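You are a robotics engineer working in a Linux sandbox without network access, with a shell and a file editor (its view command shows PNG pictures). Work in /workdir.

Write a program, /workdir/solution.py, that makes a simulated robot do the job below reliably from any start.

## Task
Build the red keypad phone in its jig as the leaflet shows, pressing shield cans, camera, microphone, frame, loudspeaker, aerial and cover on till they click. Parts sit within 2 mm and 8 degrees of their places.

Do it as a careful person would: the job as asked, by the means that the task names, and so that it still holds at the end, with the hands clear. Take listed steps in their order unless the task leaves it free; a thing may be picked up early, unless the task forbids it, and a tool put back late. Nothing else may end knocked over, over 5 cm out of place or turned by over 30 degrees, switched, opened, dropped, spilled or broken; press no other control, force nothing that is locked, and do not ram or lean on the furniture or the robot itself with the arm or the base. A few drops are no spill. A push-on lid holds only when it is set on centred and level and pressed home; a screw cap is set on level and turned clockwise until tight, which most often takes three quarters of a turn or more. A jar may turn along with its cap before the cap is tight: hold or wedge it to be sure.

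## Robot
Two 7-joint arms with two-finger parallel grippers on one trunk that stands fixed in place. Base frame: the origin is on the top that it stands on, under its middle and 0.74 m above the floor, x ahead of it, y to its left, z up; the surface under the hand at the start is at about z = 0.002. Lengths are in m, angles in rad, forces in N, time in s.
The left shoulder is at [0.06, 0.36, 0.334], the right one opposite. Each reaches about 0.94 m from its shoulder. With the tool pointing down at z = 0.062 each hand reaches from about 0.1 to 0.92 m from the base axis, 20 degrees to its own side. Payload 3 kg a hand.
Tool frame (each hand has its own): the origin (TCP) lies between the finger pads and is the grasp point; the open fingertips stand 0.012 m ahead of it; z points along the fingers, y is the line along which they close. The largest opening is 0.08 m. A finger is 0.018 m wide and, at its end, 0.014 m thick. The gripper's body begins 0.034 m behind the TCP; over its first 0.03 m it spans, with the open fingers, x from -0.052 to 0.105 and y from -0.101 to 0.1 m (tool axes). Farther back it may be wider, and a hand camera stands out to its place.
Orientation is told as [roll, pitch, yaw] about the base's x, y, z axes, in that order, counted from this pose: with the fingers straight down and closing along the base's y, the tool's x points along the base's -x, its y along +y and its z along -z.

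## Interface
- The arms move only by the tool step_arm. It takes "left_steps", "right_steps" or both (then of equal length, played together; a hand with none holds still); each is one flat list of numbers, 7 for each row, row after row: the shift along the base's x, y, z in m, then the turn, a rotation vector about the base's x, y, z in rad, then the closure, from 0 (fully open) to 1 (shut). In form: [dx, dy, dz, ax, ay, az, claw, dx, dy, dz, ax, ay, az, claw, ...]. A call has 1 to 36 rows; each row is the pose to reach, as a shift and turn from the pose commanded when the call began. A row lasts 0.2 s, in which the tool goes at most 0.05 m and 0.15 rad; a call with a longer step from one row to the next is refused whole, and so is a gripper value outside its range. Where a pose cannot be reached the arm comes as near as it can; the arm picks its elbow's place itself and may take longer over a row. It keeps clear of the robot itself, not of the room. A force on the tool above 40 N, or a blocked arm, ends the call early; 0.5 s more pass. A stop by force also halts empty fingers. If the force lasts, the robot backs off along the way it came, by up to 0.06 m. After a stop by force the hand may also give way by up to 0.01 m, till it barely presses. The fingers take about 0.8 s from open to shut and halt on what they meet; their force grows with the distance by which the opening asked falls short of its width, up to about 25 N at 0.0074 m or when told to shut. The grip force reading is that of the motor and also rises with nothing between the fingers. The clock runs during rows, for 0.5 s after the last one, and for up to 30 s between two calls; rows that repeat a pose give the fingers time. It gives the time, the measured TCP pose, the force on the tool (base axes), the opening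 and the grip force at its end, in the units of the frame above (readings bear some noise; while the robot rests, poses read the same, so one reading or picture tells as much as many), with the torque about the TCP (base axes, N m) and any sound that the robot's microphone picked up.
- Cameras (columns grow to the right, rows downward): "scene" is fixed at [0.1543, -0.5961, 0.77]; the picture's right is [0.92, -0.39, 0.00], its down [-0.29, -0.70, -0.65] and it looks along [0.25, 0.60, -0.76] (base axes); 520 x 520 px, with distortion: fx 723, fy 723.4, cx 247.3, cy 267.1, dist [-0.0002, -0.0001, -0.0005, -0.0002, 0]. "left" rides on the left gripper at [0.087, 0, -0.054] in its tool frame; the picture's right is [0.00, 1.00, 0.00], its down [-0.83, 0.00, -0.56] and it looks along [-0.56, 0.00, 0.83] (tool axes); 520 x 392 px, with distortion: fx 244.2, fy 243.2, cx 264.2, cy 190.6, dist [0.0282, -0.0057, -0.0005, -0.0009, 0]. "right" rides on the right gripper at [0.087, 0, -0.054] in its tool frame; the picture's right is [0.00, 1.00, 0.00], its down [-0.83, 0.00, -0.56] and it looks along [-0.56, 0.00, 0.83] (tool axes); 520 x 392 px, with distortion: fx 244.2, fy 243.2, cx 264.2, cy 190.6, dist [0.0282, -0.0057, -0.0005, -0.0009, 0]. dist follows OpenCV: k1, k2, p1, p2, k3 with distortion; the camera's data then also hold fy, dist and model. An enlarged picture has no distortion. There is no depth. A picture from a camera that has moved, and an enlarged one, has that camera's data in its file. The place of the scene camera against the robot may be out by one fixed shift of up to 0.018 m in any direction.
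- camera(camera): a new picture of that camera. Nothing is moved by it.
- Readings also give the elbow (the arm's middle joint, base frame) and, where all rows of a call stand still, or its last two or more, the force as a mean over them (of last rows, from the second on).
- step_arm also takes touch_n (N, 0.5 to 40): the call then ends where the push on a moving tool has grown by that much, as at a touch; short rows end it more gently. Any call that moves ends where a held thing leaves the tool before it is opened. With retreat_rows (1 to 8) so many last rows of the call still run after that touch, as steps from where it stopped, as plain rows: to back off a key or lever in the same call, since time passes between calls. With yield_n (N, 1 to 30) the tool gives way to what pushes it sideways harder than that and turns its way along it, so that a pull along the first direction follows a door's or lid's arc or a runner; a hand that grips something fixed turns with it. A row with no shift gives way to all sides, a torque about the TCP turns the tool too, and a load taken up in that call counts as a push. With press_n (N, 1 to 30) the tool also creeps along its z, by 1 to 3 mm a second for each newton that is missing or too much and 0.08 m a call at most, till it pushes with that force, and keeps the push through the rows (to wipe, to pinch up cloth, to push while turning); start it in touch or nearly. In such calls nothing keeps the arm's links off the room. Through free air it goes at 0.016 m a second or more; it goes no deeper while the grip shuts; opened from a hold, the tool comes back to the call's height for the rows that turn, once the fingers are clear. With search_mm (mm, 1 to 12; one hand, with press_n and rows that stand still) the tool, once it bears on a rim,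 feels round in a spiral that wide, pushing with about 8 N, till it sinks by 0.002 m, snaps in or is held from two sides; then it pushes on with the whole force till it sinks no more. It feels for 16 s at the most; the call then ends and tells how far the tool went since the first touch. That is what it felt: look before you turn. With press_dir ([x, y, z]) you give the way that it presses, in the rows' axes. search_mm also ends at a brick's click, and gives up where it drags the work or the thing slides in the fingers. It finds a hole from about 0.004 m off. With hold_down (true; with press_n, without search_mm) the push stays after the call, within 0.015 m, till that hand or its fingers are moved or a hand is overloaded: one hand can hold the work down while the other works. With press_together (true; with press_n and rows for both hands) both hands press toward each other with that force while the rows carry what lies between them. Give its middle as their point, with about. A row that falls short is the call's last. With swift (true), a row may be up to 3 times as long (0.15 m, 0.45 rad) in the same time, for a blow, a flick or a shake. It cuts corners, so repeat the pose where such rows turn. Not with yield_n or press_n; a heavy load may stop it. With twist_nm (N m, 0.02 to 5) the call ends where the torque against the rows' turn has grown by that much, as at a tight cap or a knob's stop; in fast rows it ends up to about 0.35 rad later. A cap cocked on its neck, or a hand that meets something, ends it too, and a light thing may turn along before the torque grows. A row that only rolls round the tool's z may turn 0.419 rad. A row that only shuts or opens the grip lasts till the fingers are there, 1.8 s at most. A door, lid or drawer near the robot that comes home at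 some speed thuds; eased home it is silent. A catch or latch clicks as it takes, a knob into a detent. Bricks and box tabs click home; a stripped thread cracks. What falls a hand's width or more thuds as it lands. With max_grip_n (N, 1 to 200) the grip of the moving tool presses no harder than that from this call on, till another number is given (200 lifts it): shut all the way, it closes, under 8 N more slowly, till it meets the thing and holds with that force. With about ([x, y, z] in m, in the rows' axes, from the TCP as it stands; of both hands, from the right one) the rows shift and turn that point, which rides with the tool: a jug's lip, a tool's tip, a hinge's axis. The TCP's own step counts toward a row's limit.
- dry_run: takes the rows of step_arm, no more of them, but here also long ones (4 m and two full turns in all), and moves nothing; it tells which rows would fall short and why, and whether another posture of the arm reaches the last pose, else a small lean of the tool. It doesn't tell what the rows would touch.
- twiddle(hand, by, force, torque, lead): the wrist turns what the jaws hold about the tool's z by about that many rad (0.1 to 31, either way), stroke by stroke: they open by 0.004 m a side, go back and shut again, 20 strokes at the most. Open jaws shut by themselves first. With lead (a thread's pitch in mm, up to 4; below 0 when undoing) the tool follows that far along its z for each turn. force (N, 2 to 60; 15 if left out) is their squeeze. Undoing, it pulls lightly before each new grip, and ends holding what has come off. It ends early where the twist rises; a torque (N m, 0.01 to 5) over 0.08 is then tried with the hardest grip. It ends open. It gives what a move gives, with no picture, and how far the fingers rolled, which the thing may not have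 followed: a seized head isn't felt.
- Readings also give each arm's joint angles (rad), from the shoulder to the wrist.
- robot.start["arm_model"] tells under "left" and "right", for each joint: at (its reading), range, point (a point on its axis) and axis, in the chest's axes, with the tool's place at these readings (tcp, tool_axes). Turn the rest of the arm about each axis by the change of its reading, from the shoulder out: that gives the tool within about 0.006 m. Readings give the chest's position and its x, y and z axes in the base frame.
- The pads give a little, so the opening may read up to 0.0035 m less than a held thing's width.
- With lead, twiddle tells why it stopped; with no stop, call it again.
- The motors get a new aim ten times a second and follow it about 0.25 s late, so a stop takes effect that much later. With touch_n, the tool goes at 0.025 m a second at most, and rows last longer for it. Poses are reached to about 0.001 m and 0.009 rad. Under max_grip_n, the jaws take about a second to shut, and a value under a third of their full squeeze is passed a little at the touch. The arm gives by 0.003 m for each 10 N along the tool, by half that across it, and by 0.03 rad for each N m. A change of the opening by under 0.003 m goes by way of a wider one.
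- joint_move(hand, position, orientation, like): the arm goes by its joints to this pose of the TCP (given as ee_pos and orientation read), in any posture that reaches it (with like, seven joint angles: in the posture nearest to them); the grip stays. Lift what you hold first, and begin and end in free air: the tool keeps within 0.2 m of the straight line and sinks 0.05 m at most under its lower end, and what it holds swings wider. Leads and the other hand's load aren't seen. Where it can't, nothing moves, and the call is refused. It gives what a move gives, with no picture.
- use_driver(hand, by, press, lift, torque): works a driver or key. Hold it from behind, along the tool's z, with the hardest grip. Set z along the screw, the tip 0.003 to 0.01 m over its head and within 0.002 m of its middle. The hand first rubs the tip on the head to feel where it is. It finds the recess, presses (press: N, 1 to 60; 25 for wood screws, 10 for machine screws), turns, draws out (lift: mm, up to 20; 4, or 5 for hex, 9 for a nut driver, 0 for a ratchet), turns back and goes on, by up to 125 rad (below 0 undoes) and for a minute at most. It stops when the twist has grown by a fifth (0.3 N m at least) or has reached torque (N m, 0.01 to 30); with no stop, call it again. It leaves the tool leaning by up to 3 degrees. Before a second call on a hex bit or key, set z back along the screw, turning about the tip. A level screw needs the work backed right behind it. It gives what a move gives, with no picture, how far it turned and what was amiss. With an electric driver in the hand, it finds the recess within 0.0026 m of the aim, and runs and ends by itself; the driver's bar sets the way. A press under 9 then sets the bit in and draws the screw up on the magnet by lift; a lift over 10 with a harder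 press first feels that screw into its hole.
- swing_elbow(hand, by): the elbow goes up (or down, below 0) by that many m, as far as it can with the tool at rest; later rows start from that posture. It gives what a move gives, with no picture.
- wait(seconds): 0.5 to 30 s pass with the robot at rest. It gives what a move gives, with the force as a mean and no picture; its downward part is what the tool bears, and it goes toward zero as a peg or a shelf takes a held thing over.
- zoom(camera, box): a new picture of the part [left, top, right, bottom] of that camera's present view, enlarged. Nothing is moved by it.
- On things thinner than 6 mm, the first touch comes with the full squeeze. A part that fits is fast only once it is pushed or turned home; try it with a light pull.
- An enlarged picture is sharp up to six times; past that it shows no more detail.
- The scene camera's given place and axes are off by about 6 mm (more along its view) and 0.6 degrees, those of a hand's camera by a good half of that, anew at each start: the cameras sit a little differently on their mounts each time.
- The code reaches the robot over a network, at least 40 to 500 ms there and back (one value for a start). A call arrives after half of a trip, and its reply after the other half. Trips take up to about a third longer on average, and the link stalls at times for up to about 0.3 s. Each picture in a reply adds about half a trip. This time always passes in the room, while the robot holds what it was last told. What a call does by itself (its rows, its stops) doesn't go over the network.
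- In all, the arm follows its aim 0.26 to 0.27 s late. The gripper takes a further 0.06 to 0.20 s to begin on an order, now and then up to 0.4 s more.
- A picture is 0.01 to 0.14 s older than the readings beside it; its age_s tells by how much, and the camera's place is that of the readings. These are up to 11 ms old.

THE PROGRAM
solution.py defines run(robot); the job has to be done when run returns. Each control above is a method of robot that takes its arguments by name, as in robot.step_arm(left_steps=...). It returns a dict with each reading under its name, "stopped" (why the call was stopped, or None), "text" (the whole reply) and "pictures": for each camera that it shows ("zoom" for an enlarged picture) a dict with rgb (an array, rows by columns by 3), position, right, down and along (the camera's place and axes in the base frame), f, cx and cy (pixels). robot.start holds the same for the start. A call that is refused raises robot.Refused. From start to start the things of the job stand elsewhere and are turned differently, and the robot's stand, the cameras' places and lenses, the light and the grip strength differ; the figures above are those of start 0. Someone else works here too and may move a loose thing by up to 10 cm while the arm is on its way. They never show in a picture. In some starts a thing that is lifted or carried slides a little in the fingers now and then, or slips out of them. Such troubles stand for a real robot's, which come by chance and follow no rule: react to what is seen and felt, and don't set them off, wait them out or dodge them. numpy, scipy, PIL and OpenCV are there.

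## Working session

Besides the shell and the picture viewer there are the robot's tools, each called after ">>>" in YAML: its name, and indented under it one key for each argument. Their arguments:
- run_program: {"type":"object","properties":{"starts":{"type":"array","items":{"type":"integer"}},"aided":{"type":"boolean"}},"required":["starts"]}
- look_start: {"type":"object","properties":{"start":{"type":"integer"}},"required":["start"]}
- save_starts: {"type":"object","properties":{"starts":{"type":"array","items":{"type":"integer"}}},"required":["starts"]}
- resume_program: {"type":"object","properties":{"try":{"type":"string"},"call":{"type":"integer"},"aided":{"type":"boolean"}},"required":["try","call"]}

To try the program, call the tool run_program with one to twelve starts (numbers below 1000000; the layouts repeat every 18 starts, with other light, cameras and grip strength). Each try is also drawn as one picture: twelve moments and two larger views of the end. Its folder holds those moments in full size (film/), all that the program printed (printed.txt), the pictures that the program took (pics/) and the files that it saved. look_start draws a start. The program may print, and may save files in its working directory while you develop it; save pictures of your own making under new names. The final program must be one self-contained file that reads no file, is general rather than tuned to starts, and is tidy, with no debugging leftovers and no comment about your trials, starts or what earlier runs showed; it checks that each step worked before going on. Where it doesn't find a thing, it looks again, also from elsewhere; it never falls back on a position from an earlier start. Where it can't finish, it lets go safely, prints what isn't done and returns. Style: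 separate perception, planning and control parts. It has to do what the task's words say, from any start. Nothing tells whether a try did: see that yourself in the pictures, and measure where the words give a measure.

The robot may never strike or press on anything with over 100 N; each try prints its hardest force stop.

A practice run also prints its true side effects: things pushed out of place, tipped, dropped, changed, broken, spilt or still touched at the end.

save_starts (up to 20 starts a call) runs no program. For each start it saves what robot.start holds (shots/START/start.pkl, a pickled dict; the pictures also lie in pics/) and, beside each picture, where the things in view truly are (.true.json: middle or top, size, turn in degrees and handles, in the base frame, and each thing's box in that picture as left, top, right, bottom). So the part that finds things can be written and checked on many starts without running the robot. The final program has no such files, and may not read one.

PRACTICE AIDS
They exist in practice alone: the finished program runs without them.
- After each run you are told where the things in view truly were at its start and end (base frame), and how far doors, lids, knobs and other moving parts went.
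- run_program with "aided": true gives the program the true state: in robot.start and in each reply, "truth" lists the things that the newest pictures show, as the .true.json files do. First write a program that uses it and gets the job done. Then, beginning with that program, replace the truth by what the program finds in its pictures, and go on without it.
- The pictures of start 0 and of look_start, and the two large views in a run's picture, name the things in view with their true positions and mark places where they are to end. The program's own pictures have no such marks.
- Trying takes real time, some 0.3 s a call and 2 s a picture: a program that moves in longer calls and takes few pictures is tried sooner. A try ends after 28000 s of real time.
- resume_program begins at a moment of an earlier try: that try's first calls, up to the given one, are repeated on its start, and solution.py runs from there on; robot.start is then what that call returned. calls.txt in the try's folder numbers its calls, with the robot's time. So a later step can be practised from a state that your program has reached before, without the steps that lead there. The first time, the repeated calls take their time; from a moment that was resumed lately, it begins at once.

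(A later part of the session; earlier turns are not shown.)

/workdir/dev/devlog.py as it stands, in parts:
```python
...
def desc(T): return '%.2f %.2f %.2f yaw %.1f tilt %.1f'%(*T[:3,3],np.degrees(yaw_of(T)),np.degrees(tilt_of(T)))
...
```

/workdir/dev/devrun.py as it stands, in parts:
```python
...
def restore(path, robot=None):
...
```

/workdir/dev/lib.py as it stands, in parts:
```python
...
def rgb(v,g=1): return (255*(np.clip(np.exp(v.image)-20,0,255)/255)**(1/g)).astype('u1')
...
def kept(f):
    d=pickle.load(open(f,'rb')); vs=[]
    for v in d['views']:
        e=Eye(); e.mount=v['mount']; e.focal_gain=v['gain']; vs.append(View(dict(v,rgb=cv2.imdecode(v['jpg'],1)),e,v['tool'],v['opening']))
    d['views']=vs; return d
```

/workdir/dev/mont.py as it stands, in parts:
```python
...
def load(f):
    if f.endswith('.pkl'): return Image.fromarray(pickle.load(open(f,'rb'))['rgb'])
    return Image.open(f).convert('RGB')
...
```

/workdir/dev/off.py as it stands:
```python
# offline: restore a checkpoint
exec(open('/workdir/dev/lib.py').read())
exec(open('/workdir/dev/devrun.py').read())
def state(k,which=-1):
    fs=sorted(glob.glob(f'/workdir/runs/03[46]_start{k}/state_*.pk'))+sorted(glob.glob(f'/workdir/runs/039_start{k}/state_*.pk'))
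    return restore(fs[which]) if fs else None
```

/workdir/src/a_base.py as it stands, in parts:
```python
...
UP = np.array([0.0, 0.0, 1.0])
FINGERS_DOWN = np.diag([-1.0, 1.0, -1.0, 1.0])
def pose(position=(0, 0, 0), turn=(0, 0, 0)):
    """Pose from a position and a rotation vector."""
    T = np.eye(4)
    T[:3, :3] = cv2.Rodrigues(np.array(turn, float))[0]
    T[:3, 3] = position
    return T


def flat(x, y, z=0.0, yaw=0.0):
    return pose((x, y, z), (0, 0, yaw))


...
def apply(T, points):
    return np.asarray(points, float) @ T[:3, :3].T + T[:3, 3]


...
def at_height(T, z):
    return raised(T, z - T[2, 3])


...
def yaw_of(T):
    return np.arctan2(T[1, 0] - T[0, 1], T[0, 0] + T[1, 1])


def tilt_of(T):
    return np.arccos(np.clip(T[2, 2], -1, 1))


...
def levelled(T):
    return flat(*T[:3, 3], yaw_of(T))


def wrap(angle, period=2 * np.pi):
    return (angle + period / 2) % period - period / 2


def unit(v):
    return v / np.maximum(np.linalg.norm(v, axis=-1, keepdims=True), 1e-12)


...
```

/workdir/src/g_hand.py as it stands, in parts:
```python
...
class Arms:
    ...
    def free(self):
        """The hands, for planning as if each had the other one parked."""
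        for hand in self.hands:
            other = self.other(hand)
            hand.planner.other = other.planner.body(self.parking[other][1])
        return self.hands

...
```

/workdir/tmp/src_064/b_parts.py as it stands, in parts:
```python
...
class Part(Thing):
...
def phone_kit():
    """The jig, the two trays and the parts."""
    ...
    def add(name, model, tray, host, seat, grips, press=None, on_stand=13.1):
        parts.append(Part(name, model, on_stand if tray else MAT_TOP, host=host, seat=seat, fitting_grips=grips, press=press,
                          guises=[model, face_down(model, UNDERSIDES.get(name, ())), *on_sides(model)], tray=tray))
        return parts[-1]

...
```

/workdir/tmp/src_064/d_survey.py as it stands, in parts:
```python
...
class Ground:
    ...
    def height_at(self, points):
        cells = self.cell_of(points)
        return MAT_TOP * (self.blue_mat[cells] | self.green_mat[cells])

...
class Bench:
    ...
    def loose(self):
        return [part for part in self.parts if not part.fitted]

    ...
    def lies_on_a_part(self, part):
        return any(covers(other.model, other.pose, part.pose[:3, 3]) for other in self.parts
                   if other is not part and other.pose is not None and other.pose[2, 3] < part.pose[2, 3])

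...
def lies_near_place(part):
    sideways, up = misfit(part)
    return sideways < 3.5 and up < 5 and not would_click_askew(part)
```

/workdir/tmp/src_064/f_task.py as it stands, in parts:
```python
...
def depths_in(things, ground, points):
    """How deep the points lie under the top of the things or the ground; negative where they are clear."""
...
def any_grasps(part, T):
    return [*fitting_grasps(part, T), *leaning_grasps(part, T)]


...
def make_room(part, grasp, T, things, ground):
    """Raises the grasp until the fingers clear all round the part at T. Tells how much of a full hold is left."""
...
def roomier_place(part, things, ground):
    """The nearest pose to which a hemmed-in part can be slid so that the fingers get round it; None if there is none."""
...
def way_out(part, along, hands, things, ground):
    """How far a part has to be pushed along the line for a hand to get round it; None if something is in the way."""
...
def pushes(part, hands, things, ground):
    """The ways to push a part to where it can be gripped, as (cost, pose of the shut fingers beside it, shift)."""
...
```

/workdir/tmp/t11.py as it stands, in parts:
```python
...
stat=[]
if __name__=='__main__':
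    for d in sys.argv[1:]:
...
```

```bash
cd /workdir; cat > tmp/t30.py <<'EOF'
exec(open('dev/off.py').read())
ims=[]
for f in ['023','024']:
    d=kept(f'runs/065_start52/{f}_found_circuit_board.pkl')
    for v in d['views']: ims.append(rgb(v,1))
cv2.imwrite('tmp/a.png',np.vstack([np.hstack(ims[:2]),np.hstack(ims[2:])])[...,::-1])
b=restore('runs/065_start52/state_0310.pk')
p=b.bench.parts[4]
print(desc(p.pose), desc(b.bench.jig.pose), [desc(t.pose) for t in b.bench.trays])
things=b.bench.things(but=[p])
for g in any_grasps(p,p.pose):
    s=make_room(p,g,p.pose,things,b.bench.ground)
    if s>0: print(desc(g.hold@g.skew@FINGERS_DOWN),g.opening,'%.2f'%s,'%.1f'%g.cost)
print(list(pushes(p,b.arms.free(),things,b.bench.ground)))
for e in range(8):
    line = flat(*p.pose[:2, 3], 0, yaw_of(p.pose) + e * np.pi / 4)
    print(e,line[:2,0],way_out(p,line[:3,0],b.arms.free(),things,b.bench.ground))
EOF
python tmp/t30.py
```

```text
317.13 148.99 4.46 yaw -95.8 tilt 2.6 315.06 70.23 2.00 yaw -90.2 tilt 0.0 ['227.22 244.91 2.00 yaw -97.2 tilt 0.0', '310.43 -89.23 2.00 yaw -88.9 tilt 0.0']
[]
0 [-0.1  -0.99] None
1 [ 0.63 -0.78] None
2 [ 0.99 -0.1 ] None
3 [0.78 0.63] 24
4 [0.1  0.99] 24
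5 [-0.63  0.78] None
6 [-0.99  0.1 ] None
7 [-0.78 -0.63] None
```

View /workdir/tmp/a.png

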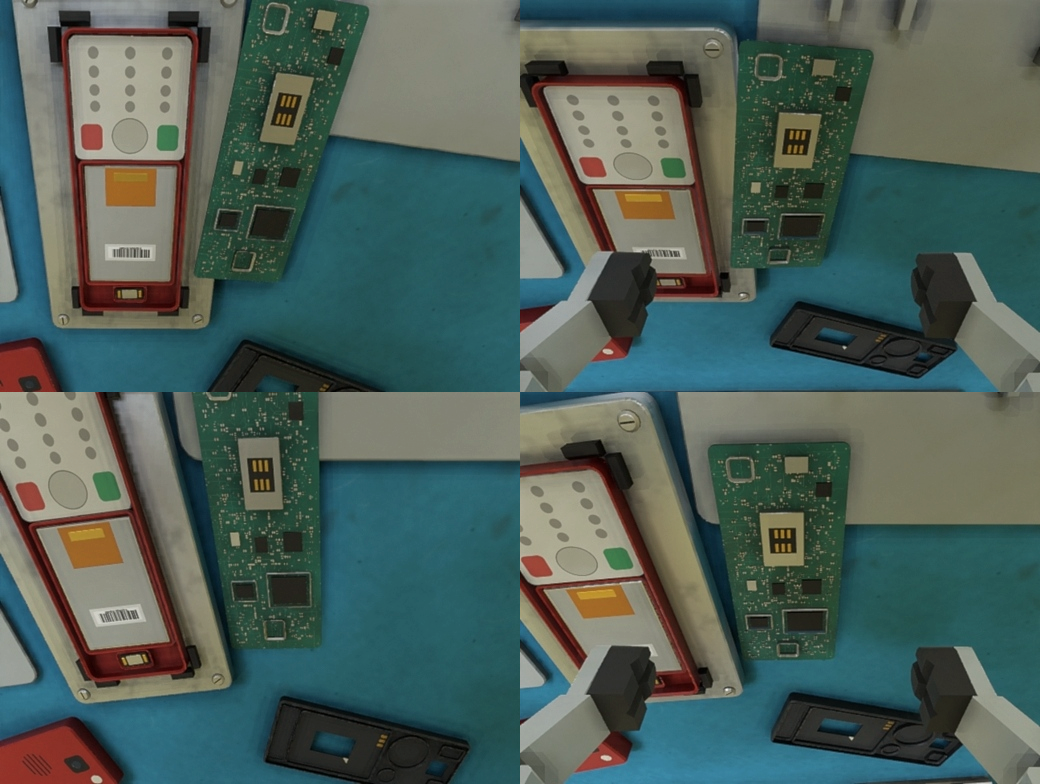

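```bash
cd /workdir; sed -n 1,135p src/b_models.py; cat dev/x4.py; cat dev/x2.py; sed -n 1,8p dev/lib.py
```

```text
# ======================================================================================
# Part models: flat patches stacked from the bottom up, as seen from above.
# A part's origin is the middle of its underside, and its +y points to the phone's top.
# ======================================================================================


def box(x, y, width, length, radius=0.0):
    """Counter-clockwise outline of a rectangle with rounded corners."""
    outline = []
    for quarter, (sx, sy) in enumerate([(1, 1), (-1, 1), (-1, -1), (1, -1)]):
        for angle in (quarter + np.linspace(0, 1, 7 if radius else 1)) * np.pi / 2:
            outline.append([x + sx * (width / 2 - radius) + radius * np.cos(angle),
                            y + sy * (length / 2 - radius) + radius * np.sin(angle)])
    return np.array(outline)


def disc(x, y, diameter):
    angles = np.linspace(0, 2 * np.pi, 32, endpoint=False)
    return np.c_[x + diameter / 2 * np.cos(angles), y + diameter / 2 * np.sin(angles)]


@dataclass
class Patch:
    outline: np.ndarray
    z: float
    colour: tuple = None  # None: an opening
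    foot: float = None  # the patch tops a block that reaches down to here
    lip: float = None  # height of a recess's edge


def pocket(outer, inner, top, floor, rim_colour, floor_colour):
    """A rim with a chamfered lead-in round a recess."""
    return [Patch(outer, top, rim_colour), Patch(inner, floor, floor_colour, lip=top - 1)]


def log_colour(rgb):
    return np.log(np.asarray(rgb, np.float32) + 20)


class Model:
    """The shape and look of a thing: a height map, sample points on its edges and on its faces."""

    CELL = 0.2

    def __init__(self, patches, symmetry=1):
        self.patches, self.symmetry = patches, symmetry
        corners = np.vstack([p.outline for p in patches])
        self.size = np.r_[np.ptp(corners, axis=0), max(p.z for p in patches)]
        self.radius = np.linalg.norm(corners, axis=1).max()
        self.corner = corners.min(0) - 2
        self.labels = np.full(np.ceil((self.size[1::-1] + 4) / self.CELL).astype(int), -1, np.int32)
        for i, patch in enumerate(patches):
            cells = np.round((patch.outline - self.corner) / self.CELL * 16).astype(np.int32)
            cv2.fillPoly(self.labels, [cells], i, shift=4)
        self.known = np.array([p.colour is not None for p in patches] + [False])
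        self.heights = np.where(self.known, [p.z for p in patches] + [0], -np.inf)
        self.colours = log_colour([p.colour or (0, 0, 0) for p in patches] + [(0, 0, 0)])
        self.points, self.normals, self.contrasts, self.owners = self._edge_samples()
        self.face_points, self.face_owners = self._face_samples()
        self.template = self._template()

    def label_at(self, xy):
        cells = np.round((xy[..., :2] - self.corner) / self.CELL).astype(int)
        cells = np.clip(cells, 0, np.array(self.labels.shape[::-1]) - 1)
        return self.labels[cells[..., 1], cells[..., 0]]

    def height_at(self, xy):
        return self.heights[self.label_at(xy)]

    def _edge_samples(self):
        samples = []
        for i, patch in enumerate(self.patches):
            ring = np.vstack([patch.outline, patch.outline[:1]])
            along = np.r_[0, np.cumsum(np.linalg.norm(np.diff(ring, axis=0), axis=1))]
            count = int(max(12, along[-1] / np.clip(self.radius / 14, 0.5, 2.5)))
            at = (np.arange(count) + 0.5) * along[-1] / count
            side = np.searchsorted(along, at) - 1
            tangent = unit(ring[side + 1] - ring[side])
            xy = ring[side] + tangent * (at - along[side])[:, None]
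            normal = np.c_[tangent[:, 1], -tangent[:, 0]]
            inner, outer = self.label_at(xy - 0.35 * normal), self.label_at(xy + 0.35 * normal)
            contrast = self.colours[i] - self.colours[outer]
            signed = self.known[i] & self.known[outer] & (np.linalg.norm(contrast, axis=1) > 0.4)
            contrast = unit(contrast) * signed[:, None]
            keep = (inner == i) & (outer < i)
            for z in [patch.lip or patch.z] + ([] if patch.foot is None else [patch.foot]):
                rows = np.c_[xy, np.full(count, z), normal, np.zeros(count), contrast, np.full(count, i)]
                samples.append(rows[keep])
        samples = np.vstack(samples)
        return samples[:, :3], samples[:, 3:6], samples[:, 6:9], samples[:, 9].astype(int)

    def _face_samples(self):
        step = self.radius / 22
        xy = np.mgrid[-self.radius:self.radius:step, -self.radius:self.radius:step].reshape(2, -1).T
        labels = self.label_at(xy)
        keep = self.known[labels]
        for shift in ((1, 0), (0, 1), (-1, 0), (0, -1)):
            keep &= self.label_at(xy + np.array(shift) * max(0.4, step / 3)) == labels
        return np.c_[xy, self.heights[labels]][keep], labels[keep]

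    def _template(self):
        """A few edge points with their normals, and a few face points with their colours, for a coarse search."""
        def spread(chosen, count):
            chosen = np.flatnonzero(chosen)
            return chosen[np.unique(np.linspace(0, len(chosen) - 1, count).astype(int))] if len(chosen) else chosen

        upper = np.array([self.patches[i].foot != z for i, z in zip(self.owners, self.points[:, 2])])
        broad = np.array([np.ptp(p.outline, axis=0).min() > self.radius / 20 + 0.45 for p in self.patches])
        marked = (self.contrasts.any(1) | ~self.known[self.owners]) & broad[self.owners]
        edges = np.r_[spread(upper & (self.owners == 0), 36), spread(upper & marked, 24)]
        shades, shade_of = np.unique(self.colours[self.face_owners], axis=0, return_inverse=True)
        shares = np.sqrt(np.bincount(shade_of.ravel()))
        faces = np.concatenate([spread(shade_of.ravel() == i, round(24 * share / shares.sum()))
                                for i, share in enumerate(shares)])
        return self.points[edges], self.normals[edges], self.face_points[faces], shades, shade_of.ravel()[faces]

    def turned_to(self, T, yaw):
        """Of the poses that look the same as T, the one nearest to the yaw."""
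        turn = wrap(yaw - yaw_of(T))
        return T @ flat(0, 0, 0, turn - wrap(turn, 2 * np.pi / self.symmetry) if self.symmetry else turn)

    def rim(self, T):
        """Points round the thing's lower and upper outline."""
        return apply(T, self.points[self.owners == 0])

    def hides(self, points, eye):
        """Whether the thing stands between the points and the eye; all in its own frame."""
        rays = eye - points
        rises = np.array([0.5, 1.0, 1.7, 2.6, 3.8, 5.5, 8.0])[:, None, None]
        probes = points + rays / np.maximum(rays[:, 2:], 1.0) * rises
        return np.any(self.height_at(probes) > probes[..., 2] + 0.3, axis=0)


def face_down(model, underside=()):
    """The model of a part that lies turned over about its y axis, with the patches that its underside bears."""


class _Up(Exception): pass
LISTS = {0: ['microphone', 'small shield can', 'keypad'], 5: ['earphone jack', 'SIM card', 'circuit board'],
         9: ['loudspeaker', 'torch', 'back cover'], 13: ['camera', 'aerial', 'battery'],
         17: ['earpiece', 'large shield can', 'display'], 11: ['vibration motor', 'inner frame', 'front shell']}
def run(robot):
    here = np.r_[robot.start['left_ee_pos'], robot.start['right_ee_pos']]
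    def d(k):
        s = pickle.load(open(f'/workdir/shots/{k}/start.pkl', 'rb')); return np.abs(np.r_[s['left_ee_pos'], s['right_ee_pos']] - here).sum()
    k = min(LISTS, key=d); log('LAYOUT', k, d(k))
    b = Builder(robot); b.survey()
    tipped = []
    _lay, _carry = Builder.lay, Builder.carry
    def lay(self, part, grasp, held, goal):
        _lay(self, part, grasp, held, goal)
        if grasp.roll_over: tipped.append(part); log('   TIPPED by %.0f' % np.degrees(grasp.roll_over), desc(goal))
    def carry(self, part, grasp, goal):
        if part.face_up: raise _Up()
        _carry(self, part, grasp, goal)
    Builder.lay, Builder.carry = lay, carry
    for p in [p for n in LISTS[k] for p in b.bench.parts if p.name == n]:
        log('==', p.name, 'real %.0f' % (time.time() - _t0))
        guises = p.guises; top = guises[0]
        p.guises = [None, top]; Part.likely_guises, keepprop = property(lambda self: [self.model]), Part.likely_guises
        for _ in range(3):
            b.attempt(b.move, p)
            if p in tipped: break
        p.guises = guises; Part.likely_guises = keepprop
        if p in tipped:
            def photo():
                hand = b.arms.working; hand.open_up()
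                b.look_from(hand, p.pose[:3, 3], hand.yaw, STEEP_VIEW[0], max(STEEP_VIEW[1], top.radius / 260))
                for t in b.link.call('camera', camera=hand.side).get('truth') or []: TRUTH[t['name']] = t
                wide = b.look_at(hand, p, p.pose, 45)
                t = TRUTH.get(_TN.get(p.name, p.name)); log('   LANDED', truth_of(p))
                T = flat(*np.array(t['centre'][:2]) * 1000, 2, np.radians(t['yaw'])) if t else p.pose
                views = [b.look_at(hand, p, T, 8)]
                b.look_from(hand, T[:3, 3], hand.yaw, *SIDE_VIEW, unlike=views[0])
                views.append(b.look_at(hand, p, T, 8))
                keep('back_' + p.name, views + [wide], T=T, truth=t)
            b.attempt(photo); p.handled = True
            _save(b)
            try:
                for _ in range(4):
                    log('  RECOVER', p.name, 'call', _calls[0]); b.attempt(b.move, p)
            except _Up:
                b.arms.working.let_go()
            for t in b.link.call('camera', camera=b.arms.working.side).get('truth') or []: TRUTH[t['name']] = t
            log('  OUTCOME', p.name, 'face_up', p.face_up, truth_of(p))
    b.finish()
def run(robot):
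    b = restore(RESUME, robot); p = b.bench.loose()[0]
    for _ in range(9):
        p.tries += 1
        b.attempt(b.install, p)
        if p.fitted: break
    log(truth_of(p))
    b.finish()
import glob,pickle,sys,time
for f in sorted(glob.glob('/workdir/src/[a-z]_*.py')): exec(compile(open(f).read(),f,'exec'))
from PIL import Image
sys.path.insert(0,'/workdir/dev')
from mont import mont
np.set_printoptions(suppress=True,linewidth=170,precision=2)
D=np.radians
def eye0():
```

```bash
cd /workdir; cat > dev/land.py <<'EOF'
# offline: where slipped parts may land, and whether the planner has an answer
exec(open('/workdir/dev/off.py').read())
from scipy.optimize import linprog
def rest(model, x, y, yaw, things, ground):
    T = flat(x, y, 0, yaw)
    o = model.patches[0].outline
    g = np.mgrid[-1:1:31j, -1:1:31j].reshape(2, -1).T * (model.size[:2] / 2 - .05)
    g = g[np.isfinite(model.height_at(g))]
    rim = model.points[model.owners == 0][:, :2]
    g = np.vstack([g, rim])
    h = depths_in(things, ground, apply(T, np.c_[g, np.zeros(len(g))]))
    r = linprog([0, 0, 1], A_ub=-np.c_[g, np.ones(len(g))], b_ub=-h, bounds=[(None, None)] * 3)
    a, b, c = r.x
    n = unit(np.array([-a, -b, 1])); ax = np.cross(UP, n)
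    return flat(x, y, c, yaw) @ pose(turn=unit(ax) * np.arccos(n[2]))
def landings(runs, per=6, seed=0):
    rng = np.random.default_rng(seed)
    for run in runs:
        seen = set()
        for f in sorted(glob.glob(f'/workdir/runs/{run}/state_*.pk')):
            b = restore(f)
            if not b.bench.loose(): continue
            p = b.bench.loose()[0]
            if p.name in seen or p.pose is None or p.placed: continue
            seen.add(p.name)
            start = p.pose; things = b.bench.things(but=[p])
            if p.tray and start[2, 3] > 10: b.bench.stands.append((p.model, at_height(levelled(start), 13.3 - p.model.size[2]))); things = b.bench.things(but=[p])
            for _ in range(per):
                s = rng.uniform(0.1, 1)
                xy = start[:2, 3] + s * (p.place - start)[:2, 3] + rng.normal(0, 10, 2)
                yaw = yaw_of(start) + s * wrap(yaw_of(p.place) - yaw_of(start)) + rng.normal(0, .25)
                T = rest(p.model, *xy, yaw, things, b.bench.ground)
                if tilt_of(T) > .5: continue
                p.pose = T
                yield f, b, p, things
EOF
cat > tmp/t31.py <<'EOF'
exec(open('dev/land.py').read())
import collections
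res=collections.defaultdict(collections.Counter); bad=[]
t0=time.time()
for f,b,p,things in landings(sys.argv[2:],5):
    g=b.bench.ground
    ok=any(make_room(p,gr,p.pose,things,g)>0.2 for gr in any_grasps(p,p.pose))
    how='grip'
    if not ok:
        how='near' if lies_near_place(p) else 'push' if next(pushes(p,b.arms.free(),things,g),None) else 'slide' if b.bench.lies_on_a_part(p) and roomier_place(p,things,g) is not None else 'NONE'
        bad.append((f,p.name,p.pose,how,b.bench.lies_on_a_part(p)))
    res[p.name][how]+=1
for n,c in res.items(): print(n,dict(c))
print(sum(res.values(),collections.Counter()),time.time()-t0)
pickle.dump(bad,open(sys.argv[1],'wb'))
EOF
(timeout 500 python tmp/t31.py tmp/bad1.pkl 065_start53 065_start54 065_start56 > tmp/o1.txt 2>&1 &) ; timeout 500 python tmp/t31.py tmp/bad2.pkl 064_start44 064_start47 064_start51; sleep 5; cat tmp/o1.txt
```

```text
front shell {'grip': 15}
earpiece {'grip': 6, 'push': 5, 'NONE': 2, 'slide': 1}
display {'grip': 13}
keypad {'grip': 15}
circuit board {'grip': 14, 'push': 1}
small shield can {'grip': 10}
large shield can {'grip': 14}
microphone {'grip': 10, 'NONE': 1}
camera {'grip': 11}
inner frame {'grip': 15}
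aerial {'grip': 12}
vibration motor {'grip': 13, 'NONE': 2}
loudspeaker {'grip': 14}
SIM card {'grip': 10, 'NONE': 1, 'slide': 1}
torch {'grip': 13}
earphone jack {'grip': 14}
battery {'grip': 13}
back cover {'grip': 15}
Counter({'grip': 227, 'push': 6, 'NONE': 6, 'slide': 2}) 53.80329203605652
front shell {'grip': 15}
earpiece {'grip': 3, 'push': 5, 'NONE': 2, 'slide': 2}
display {'grip': 15}
keypad {'grip': 15}
circuit board {'grip': 14, 'push': 1}
small shield can {'grip': 13, 'NONE': 1}
large shield can {'grip': 15}
microphone {'grip': 9, 'NONE': 1}
camera {'grip': 12, 'NONE': 2}
inner frame {'grip': 15}
aerial {'grip': 14}
vibration motor {'grip': 11}
loudspeaker {'grip': 12}
SIM card {'grip': 9, 'slide': 1}
torch {'grip': 13, 'push': 1}
earphone jack {'grip': 13, 'slide': 1}
battery {'grip': 14}
back cover {'grip': 14}
Counter({'grip': 226, 'push': 7, 'NONE': 6, 'slide': 4}) 56.09005641937256
```

```bash
cd /workdir; cat > tmp/t32.py <<'EOF'
exec(open('dev/land.py').read())
def hmap(b,p,half=45,res=.35):
    things=b.bench.things(but=[p]); half=max(half,p.model.radius+25); res=half/130
    xy=np.mgrid[-130:130,-130:130].reshape(2,-1).T*res+p.pose[:2,3]
    h=depths_in(things,b.bench.ground,np.c_[xy,0*xy[:,0]][np.r_[33930,1:67600]]).reshape(260,260)
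    im=cv2.applyColorMap(np.uint8(np.clip(h*9,0,255)),cv2.COLORMAP_TURBO)
    px=lambda q:np.int32(((q[...,:2]-p.pose[:2,3])/res+130)[...,::-1])
    o=p.model.patches[0].outline
    cv2.polylines(im,[px(apply(p.pose,np.c_[o,0*o[:,0]]))],True,(255,255,255),1)
    return im,px
if __name__=='__main__':
    ims=[]
    for f,n,T,how,onp in pickle.load(open('tmp/bad1.pkl','rb'))+pickle.load(open('tmp/bad2.pkl','rb')):
        b=restore(f); p=b.bench.loose()[0]
        if p.tray and p.pose[2, 3] > 10: b.bench.stands.append((p.model, at_height(levelled(p.pose), 13.3 - p.model.size[2])))
        p.pose=T
        im,_=hmap(b,p); cv2.putText(im,f'{len(ims)} {n} {how}',(3,12),0,.45,(255,255,255),1); cv2.putText(im,'z%.1f tilt %.0f'%(T[2,3],np.degrees(tilt_of(T))),(3,26),0,.45,(255,255,255),1); ims.append(im)
    while len(ims)%7: ims.append(0*ims[0])
    cv2.imwrite('tmp/a.png',np.vstack([np.hstack(ims[i:i+7]) for i in range(0,len(ims),7)]))
EOF
python tmp/t32.py
```

```text
(no output)
```

View /workdir/tmp/a.png

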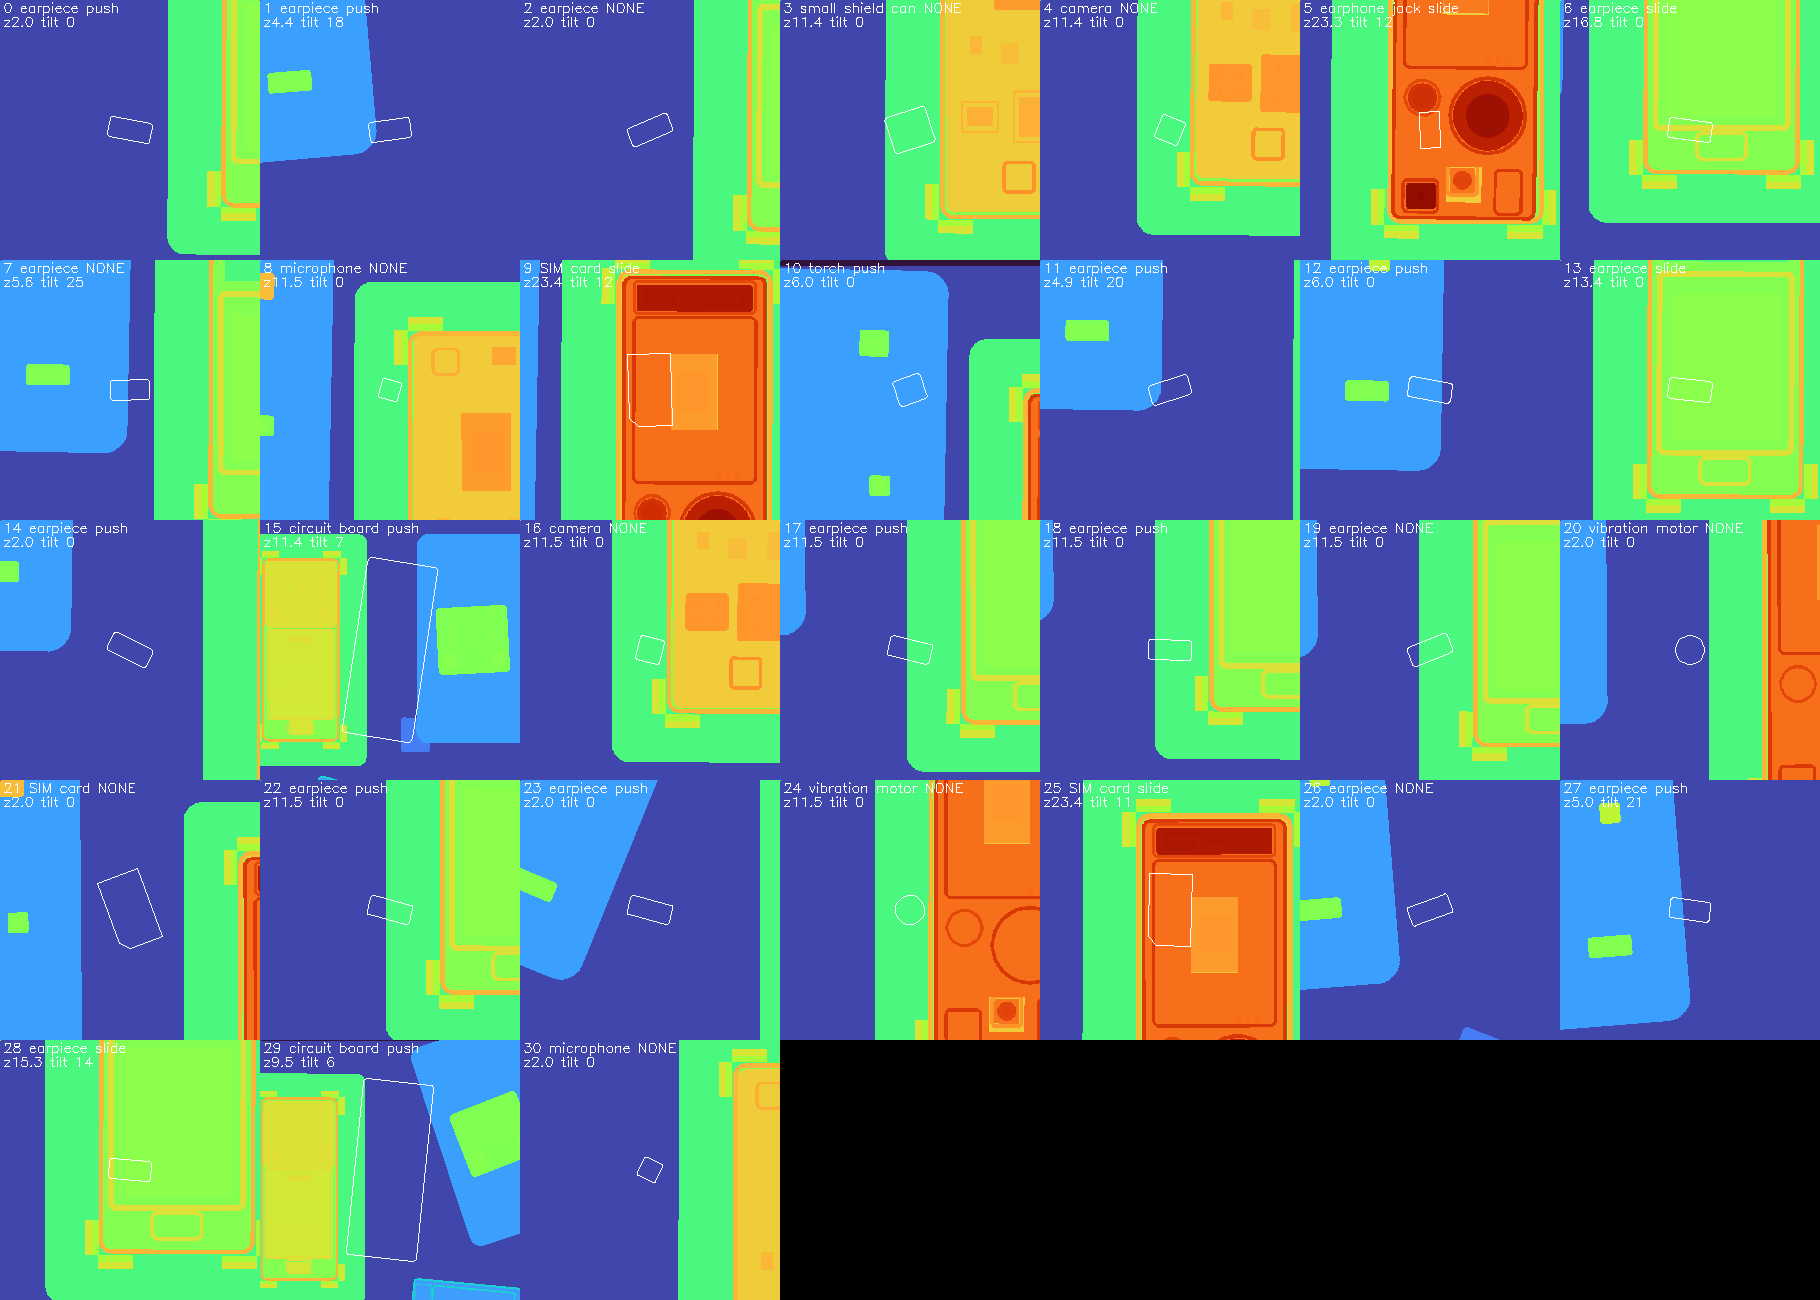

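```bash
cd /workdir; python - <<'EOF'
exec(open('dev/lib.py').read())
j,t,ps=phone_kit()
for p in ps:
    print(p.name,p.model.size,np.ptp(p.model.patches[0].outline,axis=0),p.model.patches[0].outline.min(0)+p.model.patches[0].outline.max(0),p.model.patches[0].z,p.model.symmetry,[ (g.size.round(1),g.patches[0].z) for g in p.guises[1:]])
EOF
sed -n 135,290p src/b_models.py; grep -n "patches\[0\]\|grip\.axis" src/*.py | cut -c1-170
```

```text
front shell [ 54.  128.    7.2] [ 54. 128.] [0. 0.] 7.2 1 [(array([ 54., 128.,   7.]), np.float64(6.9))]
earpiece [15.   7.   2.9] [15.  7.] [0. 0.] 2.6 2 [(array([15. ,  7. ,  2.9]), np.float64(2.9)), (array([15. ,  2.6,  7. ]), np.float64(7.0))]
display [43.  59.   3.2] [43. 59.] [0. 0.] 2.4 1 [(array([43. , 59. ,  3.2]), np.float64(3.2))]
keypad [49.7 46.8  4.7] [49.7 46.8] [0. 0.] 4.5 1 [(array([49.7, 46.8,  2.3]), np.float64(2.3000000000000003))]
circuit board [ 50.  124.    3.6] [ 50. 124.] [0. 0.] 1.0 1 [(array([ 50. , 124. ,   3.6]), np.float64(3.6))]
small shield can [14.85 12.85  2.6 ] [14.85 12.85] [0. 0.] 2.4 2 [(array([14.8, 12.8,  2.6]), np.float64(2.6))]
large shield can [23.85 19.85  2.6 ] [23.85 19.85] [0. 0.] 2.4 2 [(array([23.8, 19.8,  2.6]), np.float64(2.6))]
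microphone [7.  7.  2.3] [7. 7.] [0. 0.] 2.1 4 [(array([7. , 7. , 2.3]), np.float64(2.3)), (array([7. , 2.1, 7. ]), np.float64(7.0))]
camera [8.4 8.4 5.7] [8.4 8.4] [0. 0.] 3.6 4 [(array([8.4, 8.4, 5.7]), np.float64(5.7)), (array([8.4, 3.6, 8.4]), np.float64(8.4))]
inner frame [ 50.  124.    6.4] [ 50. 124.] [0. 0.] 6.3 1 [(array([ 50. , 124. ,   6.3]), np.float64(6.300000000000001))]
aerial [40.   9.   4.1] [40.  9.] [0. 0.] 4 2 [(array([40. ,  9. ,  4.1]), np.float64(4.1)), (array([40.,  4.,  9.]), np.float64(9.0))]
vibration motor [10.  10.   3.1] [10. 10.] [0. 0.] 2.8 0 [(array([10. , 10. ,  3.1]), np.float64(3.1))]
loudspeaker [24.  24.   5.3] [24. 24.] [0. 0.] 4 0 [(array([24. , 24. ,  5.3]), np.float64(5.3))]
SIM card [15.  25.   0.8] [15. 25.] [0. 0.] 0.8 1 [(array([15. , 25. ,  0.8]), np.float64(0.8))]
torch [10.   9.   5.8] [10.  9.] [0. 0.] 5.6 2 [(array([10. ,  9. ,  5.8]), np.float64(5.8)), (array([ 9. ,  5.6, 10. ]), np.float64(10.0)), (array([10. ,  5.6,  9. ]), np.float64(9.0))]
earphone jack [ 7.  13.   5.1] [ 7. 13.] [0. 0.] 5 2 [(array([ 7. , 13. ,  5.1]), np.float64(5.1)), (array([ 7.,  5., 13.]), np.float64(13.0)), (array([13.,  5.,  7.]), np.float64(7.0))]
battery [40.  55.   6.6] [40. 55.] [0. 0.] 6.5 1 [(array([40. , 55. ,  6.6]), np.float64(6.6))]
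back cover [ 54.  128.   11.6] [ 54. 128.] [0. 0.] 10.7 1 [(array([ 54. , 128. ,  11.6]), np.float64(11.6))]
    """The model of a part that lies turned over about its y axis, with the patches that its underside bears."""
    body, height = model.patches[0], model.size[2]
    turned = Patch(body.outline[::-1] * [-1, 1], height - body.foot, body.colour, foot=height - body.z)
    return Model([turned, *underside], model.symmetry)


def on_sides(model):
    """The models of a part that stands on one of its sides, where it is thick enough for that."""
    body, (width, length, _) = model.patches[0], model.size
    sides = {(width, length), (length, width)} if model.symmetry else ()
    return [Model([Patch(box(0, 0, along, body.z), height, body.colour, foot=0)], symmetry=2)
            for along, height in sorted(sides) if body.z > 0.28 * height]


RED, BLACK, GOLD, STEEL = (125, 42, 38), (48, 50, 52), (185, 152, 78), (180, 178, 168)
GREEN, WHITE, CHIP, GLASS = (46, 92, 72), (188, 188, 178), (40, 42, 40), (40, 41, 35)


def jig_model():
    patches = [Patch(box(0, 0, 91.8, 161.8, 6), 9.45, (154, 151, 142))]
    for sx, sy in itertools.product((-1, 1), repeat=2):
        for thickness, top in ((4.6, 12.4), (2.4, 14.5)):
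            patches += [Patch(box(sx * (32 - thickness / 2), sy * 58.3, thickness, 12), top, BLACK, foot=10),
                        Patch(box(sx * 21.4, sy * (69 - thickness / 2), 12, thickness), top, BLACK, foot=10)]
    return Model(patches, symmetry=2)


def tray_model(width):
    return Model([Patch(box(0, 0, width, 146, 8), 4, (150, 155, 155))], symmetry=2)


def shell_model():
    return Model(
        [Patch(box(0, 0, 54, 128, 4.5), 7.2, RED, foot=0.3), Patch(box(0, 0, 50.8, 124.8, 3), 1.2, RED, lip=6.5)]
        + pocket(box(0, 17.1, 47.6, 63.6, 2.5), box(0, 17.1, 43.7, 59.6, 0.8), 4.8, 1.2, RED, RED)
        + pocket(box(0, 54.3, 18.2, 10.2, 2.5), box(0, 54.3, 15.6, 7.6, 1.3), 4.8, 1.2, RED, RED)
        + [Patch(box(0, 18.6, 37.9, 50.8, 0.8), 1.4, GLASS), Patch(box(0, 54.3, 9.6, 1.5, 0.7), 1.3, BLACK),
           Patch(box(0, -38.6, 42.6, 40.7), 0.6)])


def earpiece_model():
    return Model([Patch(box(0, 0, 15, 7, 1), 2.6, BLACK, foot=0), Patch(box(0, 0, 8, 5, 0.6), 2.8, STEEL),
                  Patch(box(-5.7, 0, 1.4, 4), 2.9, GOLD), Patch(box(5.7, 0, 1.4, 4), 2.9, GOLD)], symmetry=2)


def display_model():
    return Model([Patch(box(0, 0, 43, 59, 0.8), 2.4, (142, 140, 130), foot=0),
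                  Patch(box(0, 13.2, 26, 9), 2.45, WHITE), Patch(box(0, -19.8, 24, 17.6), 2.45, (160, 105, 48)),
                  Patch(box(0, -24.6, 16, 3.7), 3.2, GOLD)])


def keypad_model():
    domes = [Patch(disc(x, y, 4.3), 4.7, (132, 132, 121)) for x in (-15, 0, 15) for y in (1.7, -4.4, -11, -17.6)]
    return Model([Patch(box(0, 0, 49.7, 46.8, 3), 4.5, (180, 180, 170), foot=2.4),
                  Patch(box(-17, 14, 9.5, 10.7, 2.5), 4.7, (70, 131, 90)),
                  Patch(box(17, 14, 9.5, 10.7, 2.5), 4.7, (167, 81, 76))] + domes)


def board_model():
    chips = [(-9, 29, 17.7, 13.5, 2.4), (13.5, 29, 8.5, 6.4, 2.4), (-12, 6, 9.2, 9.2, 1.7), (3, 7, 6.2, 7.2, 1.7),
             (-16, -44, 6.1, 6.1, 1.7)]
    contacts = [Patch(box(x, y, 1.3, 4.2), 3.5, GOLD) for x in (-2.5, 0, 2.5) for y in (-18.3, -25.3)]
    return Model(
        [Patch(box(0, 0, 50, 124, 3), 1.0, GREEN, foot=0)]
        + pocket(box(0, 50, 11.4, 11.4, 1.8), box(0, 50, 8.9, 8.9, 0.6), 3.6, 1.0, STEEL, GREEN)
        + pocket(box(14, -53, 9.8, 9.8, 2.2), box(14, -53, 7.5, 7.5, 1.2), 2.5, 1.0, STEEL, GREEN)
        + [Patch(box(-9, 29, 22.1, 18, 1), 2.3, STEEL), Patch(box(-9, 29, 20.6, 16.4, 0.4), 1, GREEN, lip=2.7),
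           Patch(box(13.5, 29, 13.1, 10.9, 1), 2.3, STEEL), Patch(box(13.5, 29, 11.6, 9.4, 0.4), 1, GREEN, lip=2.7)]
        + [Patch(box(x, y, w, h), z, CHIP) for x, y, w, h, z in chips]
        + [Patch(box(15, 4.1, 4, 6), 2.1, STEEL), Patch(box(-6.1, -54.9, 8, 6), 2.8, STEEL),
           Patch(box(0, -21.8, 17, 27, 0.5), 3.3, STEEL), Patch(box(0, -21.8, 10.9, 12.8), 3.45, CHIP)] + contacts)


def can_model(width, length, height):
    holes = [Patch(disc(sx * width / 4, sy * length / 4, 1.05), height, BLACK) for sx in (-1, 1) for sy in (-1, 1)]
    return Model([Patch(box(0, 0, width - 0.15, length - 0.15, 1.2), height - 0.2, STEEL, foot=0)] + holes, symmetry=2)


def microphone_model():
    return Model([Patch(box(0, 0, 7, 7, 0.9), 2.1, (58, 96, 144), foot=0), Patch(disc(0, 0, 4.35), 2.3, GOLD)],
                 symmetry=4)


def camera_model():
    return Model([Patch(box(0, 0, 8.4, 8.4, 0.4), 3.6, BLACK, foot=0), Patch(disc(0, 0, 6.4), 5.6, BLACK),
                  Patch(disc(0, 0, 3.2), 5.7, (40, 60, 95))], symmetry=4)


def frame_model():
    rims = [(box(-15.4, 52.4, 10, 16, 2), box(-15.4, 52.4, 7.8, 13.8, 1), 6.3),
            (box(15, 54, 13, 12, 2), box(15, 54, 10.8, 9.8, 1), 6.3),
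            (disc(-8, 26, 27.1), disc(-8, 26, 24.6), 6.4), (disc(14.7, 20, 12.9), disc(14.7, 20, 10.8), 5.5),
            (box(0, -19.1, 43.2, 58.2, 2.5), box(0, -19.1, 40.8, 55.8, 1), 6.4),
            (box(0, -54.7, 42.8, 12, 2), box(0, -54.7, 40.8, 9.9, 1), 5.5)]
    return Model(
        [Patch(box(0, 0, 50, 124, 3), 6.3, BLACK, foot=0.1), Patch(box(0, 0, 47.4, 121.6, 2), 3.8, BLACK, lip=6.9)]
        + [patch for outer, inner, top in rims for patch in pocket(outer, inner, top, 3.8, BLACK, BLACK)]
        + [Patch(box(0, 50, 12, 12), 3.8), Patch(box(0, -22, 16, 26.1), 3.8),
           Patch(np.array([(8.1, -12.6), (12.1, -9), (8.1, -9)]), 3.85, WHITE)]
        + [Patch(box(x, 6.9, 1.9, 3.8), 4, GOLD) for x in (-15, -11.5, -8)])


def aerial_model():
    bars = [(-10.4, 2.5, 14), (-12, -2.5, 11), (-10.4, 0, 8), (-2, 0, 4.8)]
    posts = [(-16.8, 0, 6), (-7, -1.25, 3.5), (-3.9, 1.25, 3.5)]
    trace = [box(s * x, s * y, w, 1.1) for x, y, w in bars for s in (-1, 1)]
    trace += [box(s * x, s * y, 1.1, h) for x, y, h in posts for s in (-1, 1)]
    return Model([Patch(box(0, 0, 40, 9, 1), 4, BLACK, foot=0)] + [Patch(t, 4.1, (175, 124, 85)) for t in trace],
                 symmetry=2)


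def motor_model():
    return Model([Patch(disc(0, 0, 10), 2.8, STEEL, foot=0), Patch(disc(0, 0, 7.2), 3.1, (181, 160, 75))], symmetry=0)


def loudspeaker_model():
    return Model([Patch(disc(0, 0, 24), 4, BLACK, foot=0), Patch(disc(0, 0, 15), 5.3, STEEL)], symmetry=0)


def sim_model():
    outline = np.array([(7.5, -12.5), (7.5, 9.5), (4.5, 12.5), (-7.5, 12.5), (-7.5, -12.5)])
    return Model([Patch(outline, 0.8, (207, 179, 64), foot=0)])


def torch_model():
    return Model([Patch(box(0, 0, 10, 9, 1), 5.6, WHITE, foot=0), Patch(disc(0, 0, 3), 5.8, (196, 184, 102))],
                 symmetry=2)


def jack_model():
    pads = [Patch(box(x, y, 1.1, 2.2), 5.1, (210, 165, 80)) for x in (-2, 2) for y in (-3, 3)]
    return Model([Patch(box(0, 0, 7, 13, 0.5), 5, (194, 114, 59), foot=0)] + pads, symmetry=2)


def battery_model():
    contacts = [Patch(box(x, 23.6, 2.3, 6.3), 6.6, GOLD) for x in (-15, -11.5, -8)]
    return Model([Patch(box(0, 0, 40, 55, 0.8), 6.5, (48, 70, 104), foot=0),
                  Patch(box(0, 22.5, 38, 8.3), 6.55, WHITE)] + contacts)


def cover_model():
    slots = [Patch(box(-7.8, 26.2 + 3.2 * k, w, 1.2, 0.6), 11.6, BLACK) for k, w in
             ((-2, 12), (-1, 17), (0, 19), (1, 17), (2, 12))]
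    return Model([Patch(box(0, 0, 54, 128, 4.5), 10.7, RED, foot=0), Patch(box(0, 50.2, 13, 13, 3), 11.6, BLACK),
                  Patch(disc(15, 54.1, 7), 11.6, WHITE)] + slots)


UNDERSIDES = {  # where they are not plain
    "front shell": [Patch(box(0, 18.6, 37.9, 50.8, 0.8), 7, GLASS), Patch(box(0, 54.3, 9.6, 1.5, 0.7), 7, BLACK),
                    Patch(box(0, -38.6, 42.6, 40.7), 6.9)],
    "display": [Patch(box(0, 0, 39, 51.8), 3.25, GLASS)],
    "inner frame": [Patch(box(0, 0, 47.4, 121.6, 2), 3.8, BLACK, lip=6.3), Patch(box(0, 50, 12, 12), 3.8),
                    Patch(box(0, -22, 16, 26.1), 3.8)],
}


src/b_models.py:136:    body, height = model.patches[0], model.size[2]
src/b_models.py:143:    body, (width, length, _) = model.patches[0], model.size
src/d_find.py:60:        top = rest + model.patches[0].z
src/d_find.py:141:    body = model.patches[0]
src/f_task.py:85:    if grip.axis == ACROSS:
src/f_task.py:94:        width, turn = part.model.size[grip.axis], 2 * np.pi * step / symmetry
src/f_task.py:110:        width, length = part.model.size[[grip.axis, 1 - grip.axis]]
src/f_task.py:130:        width, length, height = part.model.size[[grip.axis, 1 - grip.axis, 2]]
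src/f_task.py:138:    length, height = model.size[1 - axis], model.patches[0].z
src/f_task.py:149:    thickness = part.model.patches[0].z
src/f_task.py:152:    ample = min(part.model.size[1 - grasp.grip.axis], 14) * min(thickness, 2.2)
src/f_task.py:153:    full = np.clip(pad_contact(part.model, grasp.grip.axis, grasp.hold @ grasp.skew), 0.7 * ample, ample)
src/f_task.py:155:    share = min(1, pad_contact(part.model, grasp.grip.axis, grasp.hold @ grasp.skew) / full)
src/f_task.py:168:    length = part.model.size[1 - grasp.grip.axis]
src/f_task.py:174:    return backed(release, 5 + 0.8 * part.model.size[1 - grasp.grip.axis]) if grasp.roll_over else raised(release, 12)
src/f_task.py:187:    outline = part.model.patches[0].outline
src/f_task.py:224:                   for grip in part.grips for width in [part.model.size[grip.axis]]]
src/h_job.py:197:        if not hand.settle(raised(tool, 1.3 * grasp.grounded), 0.6, 0.3 if 2 < part.model.patches[0].z < 4.2 else 0.6):
src/h_job.py:302:            log("  plan", part.name, desc(part.pose), "direct" if direct else "aside", grasp and (grasp.hand.side, grasp.grip.axis, "cost %.1f open %.0f 
```

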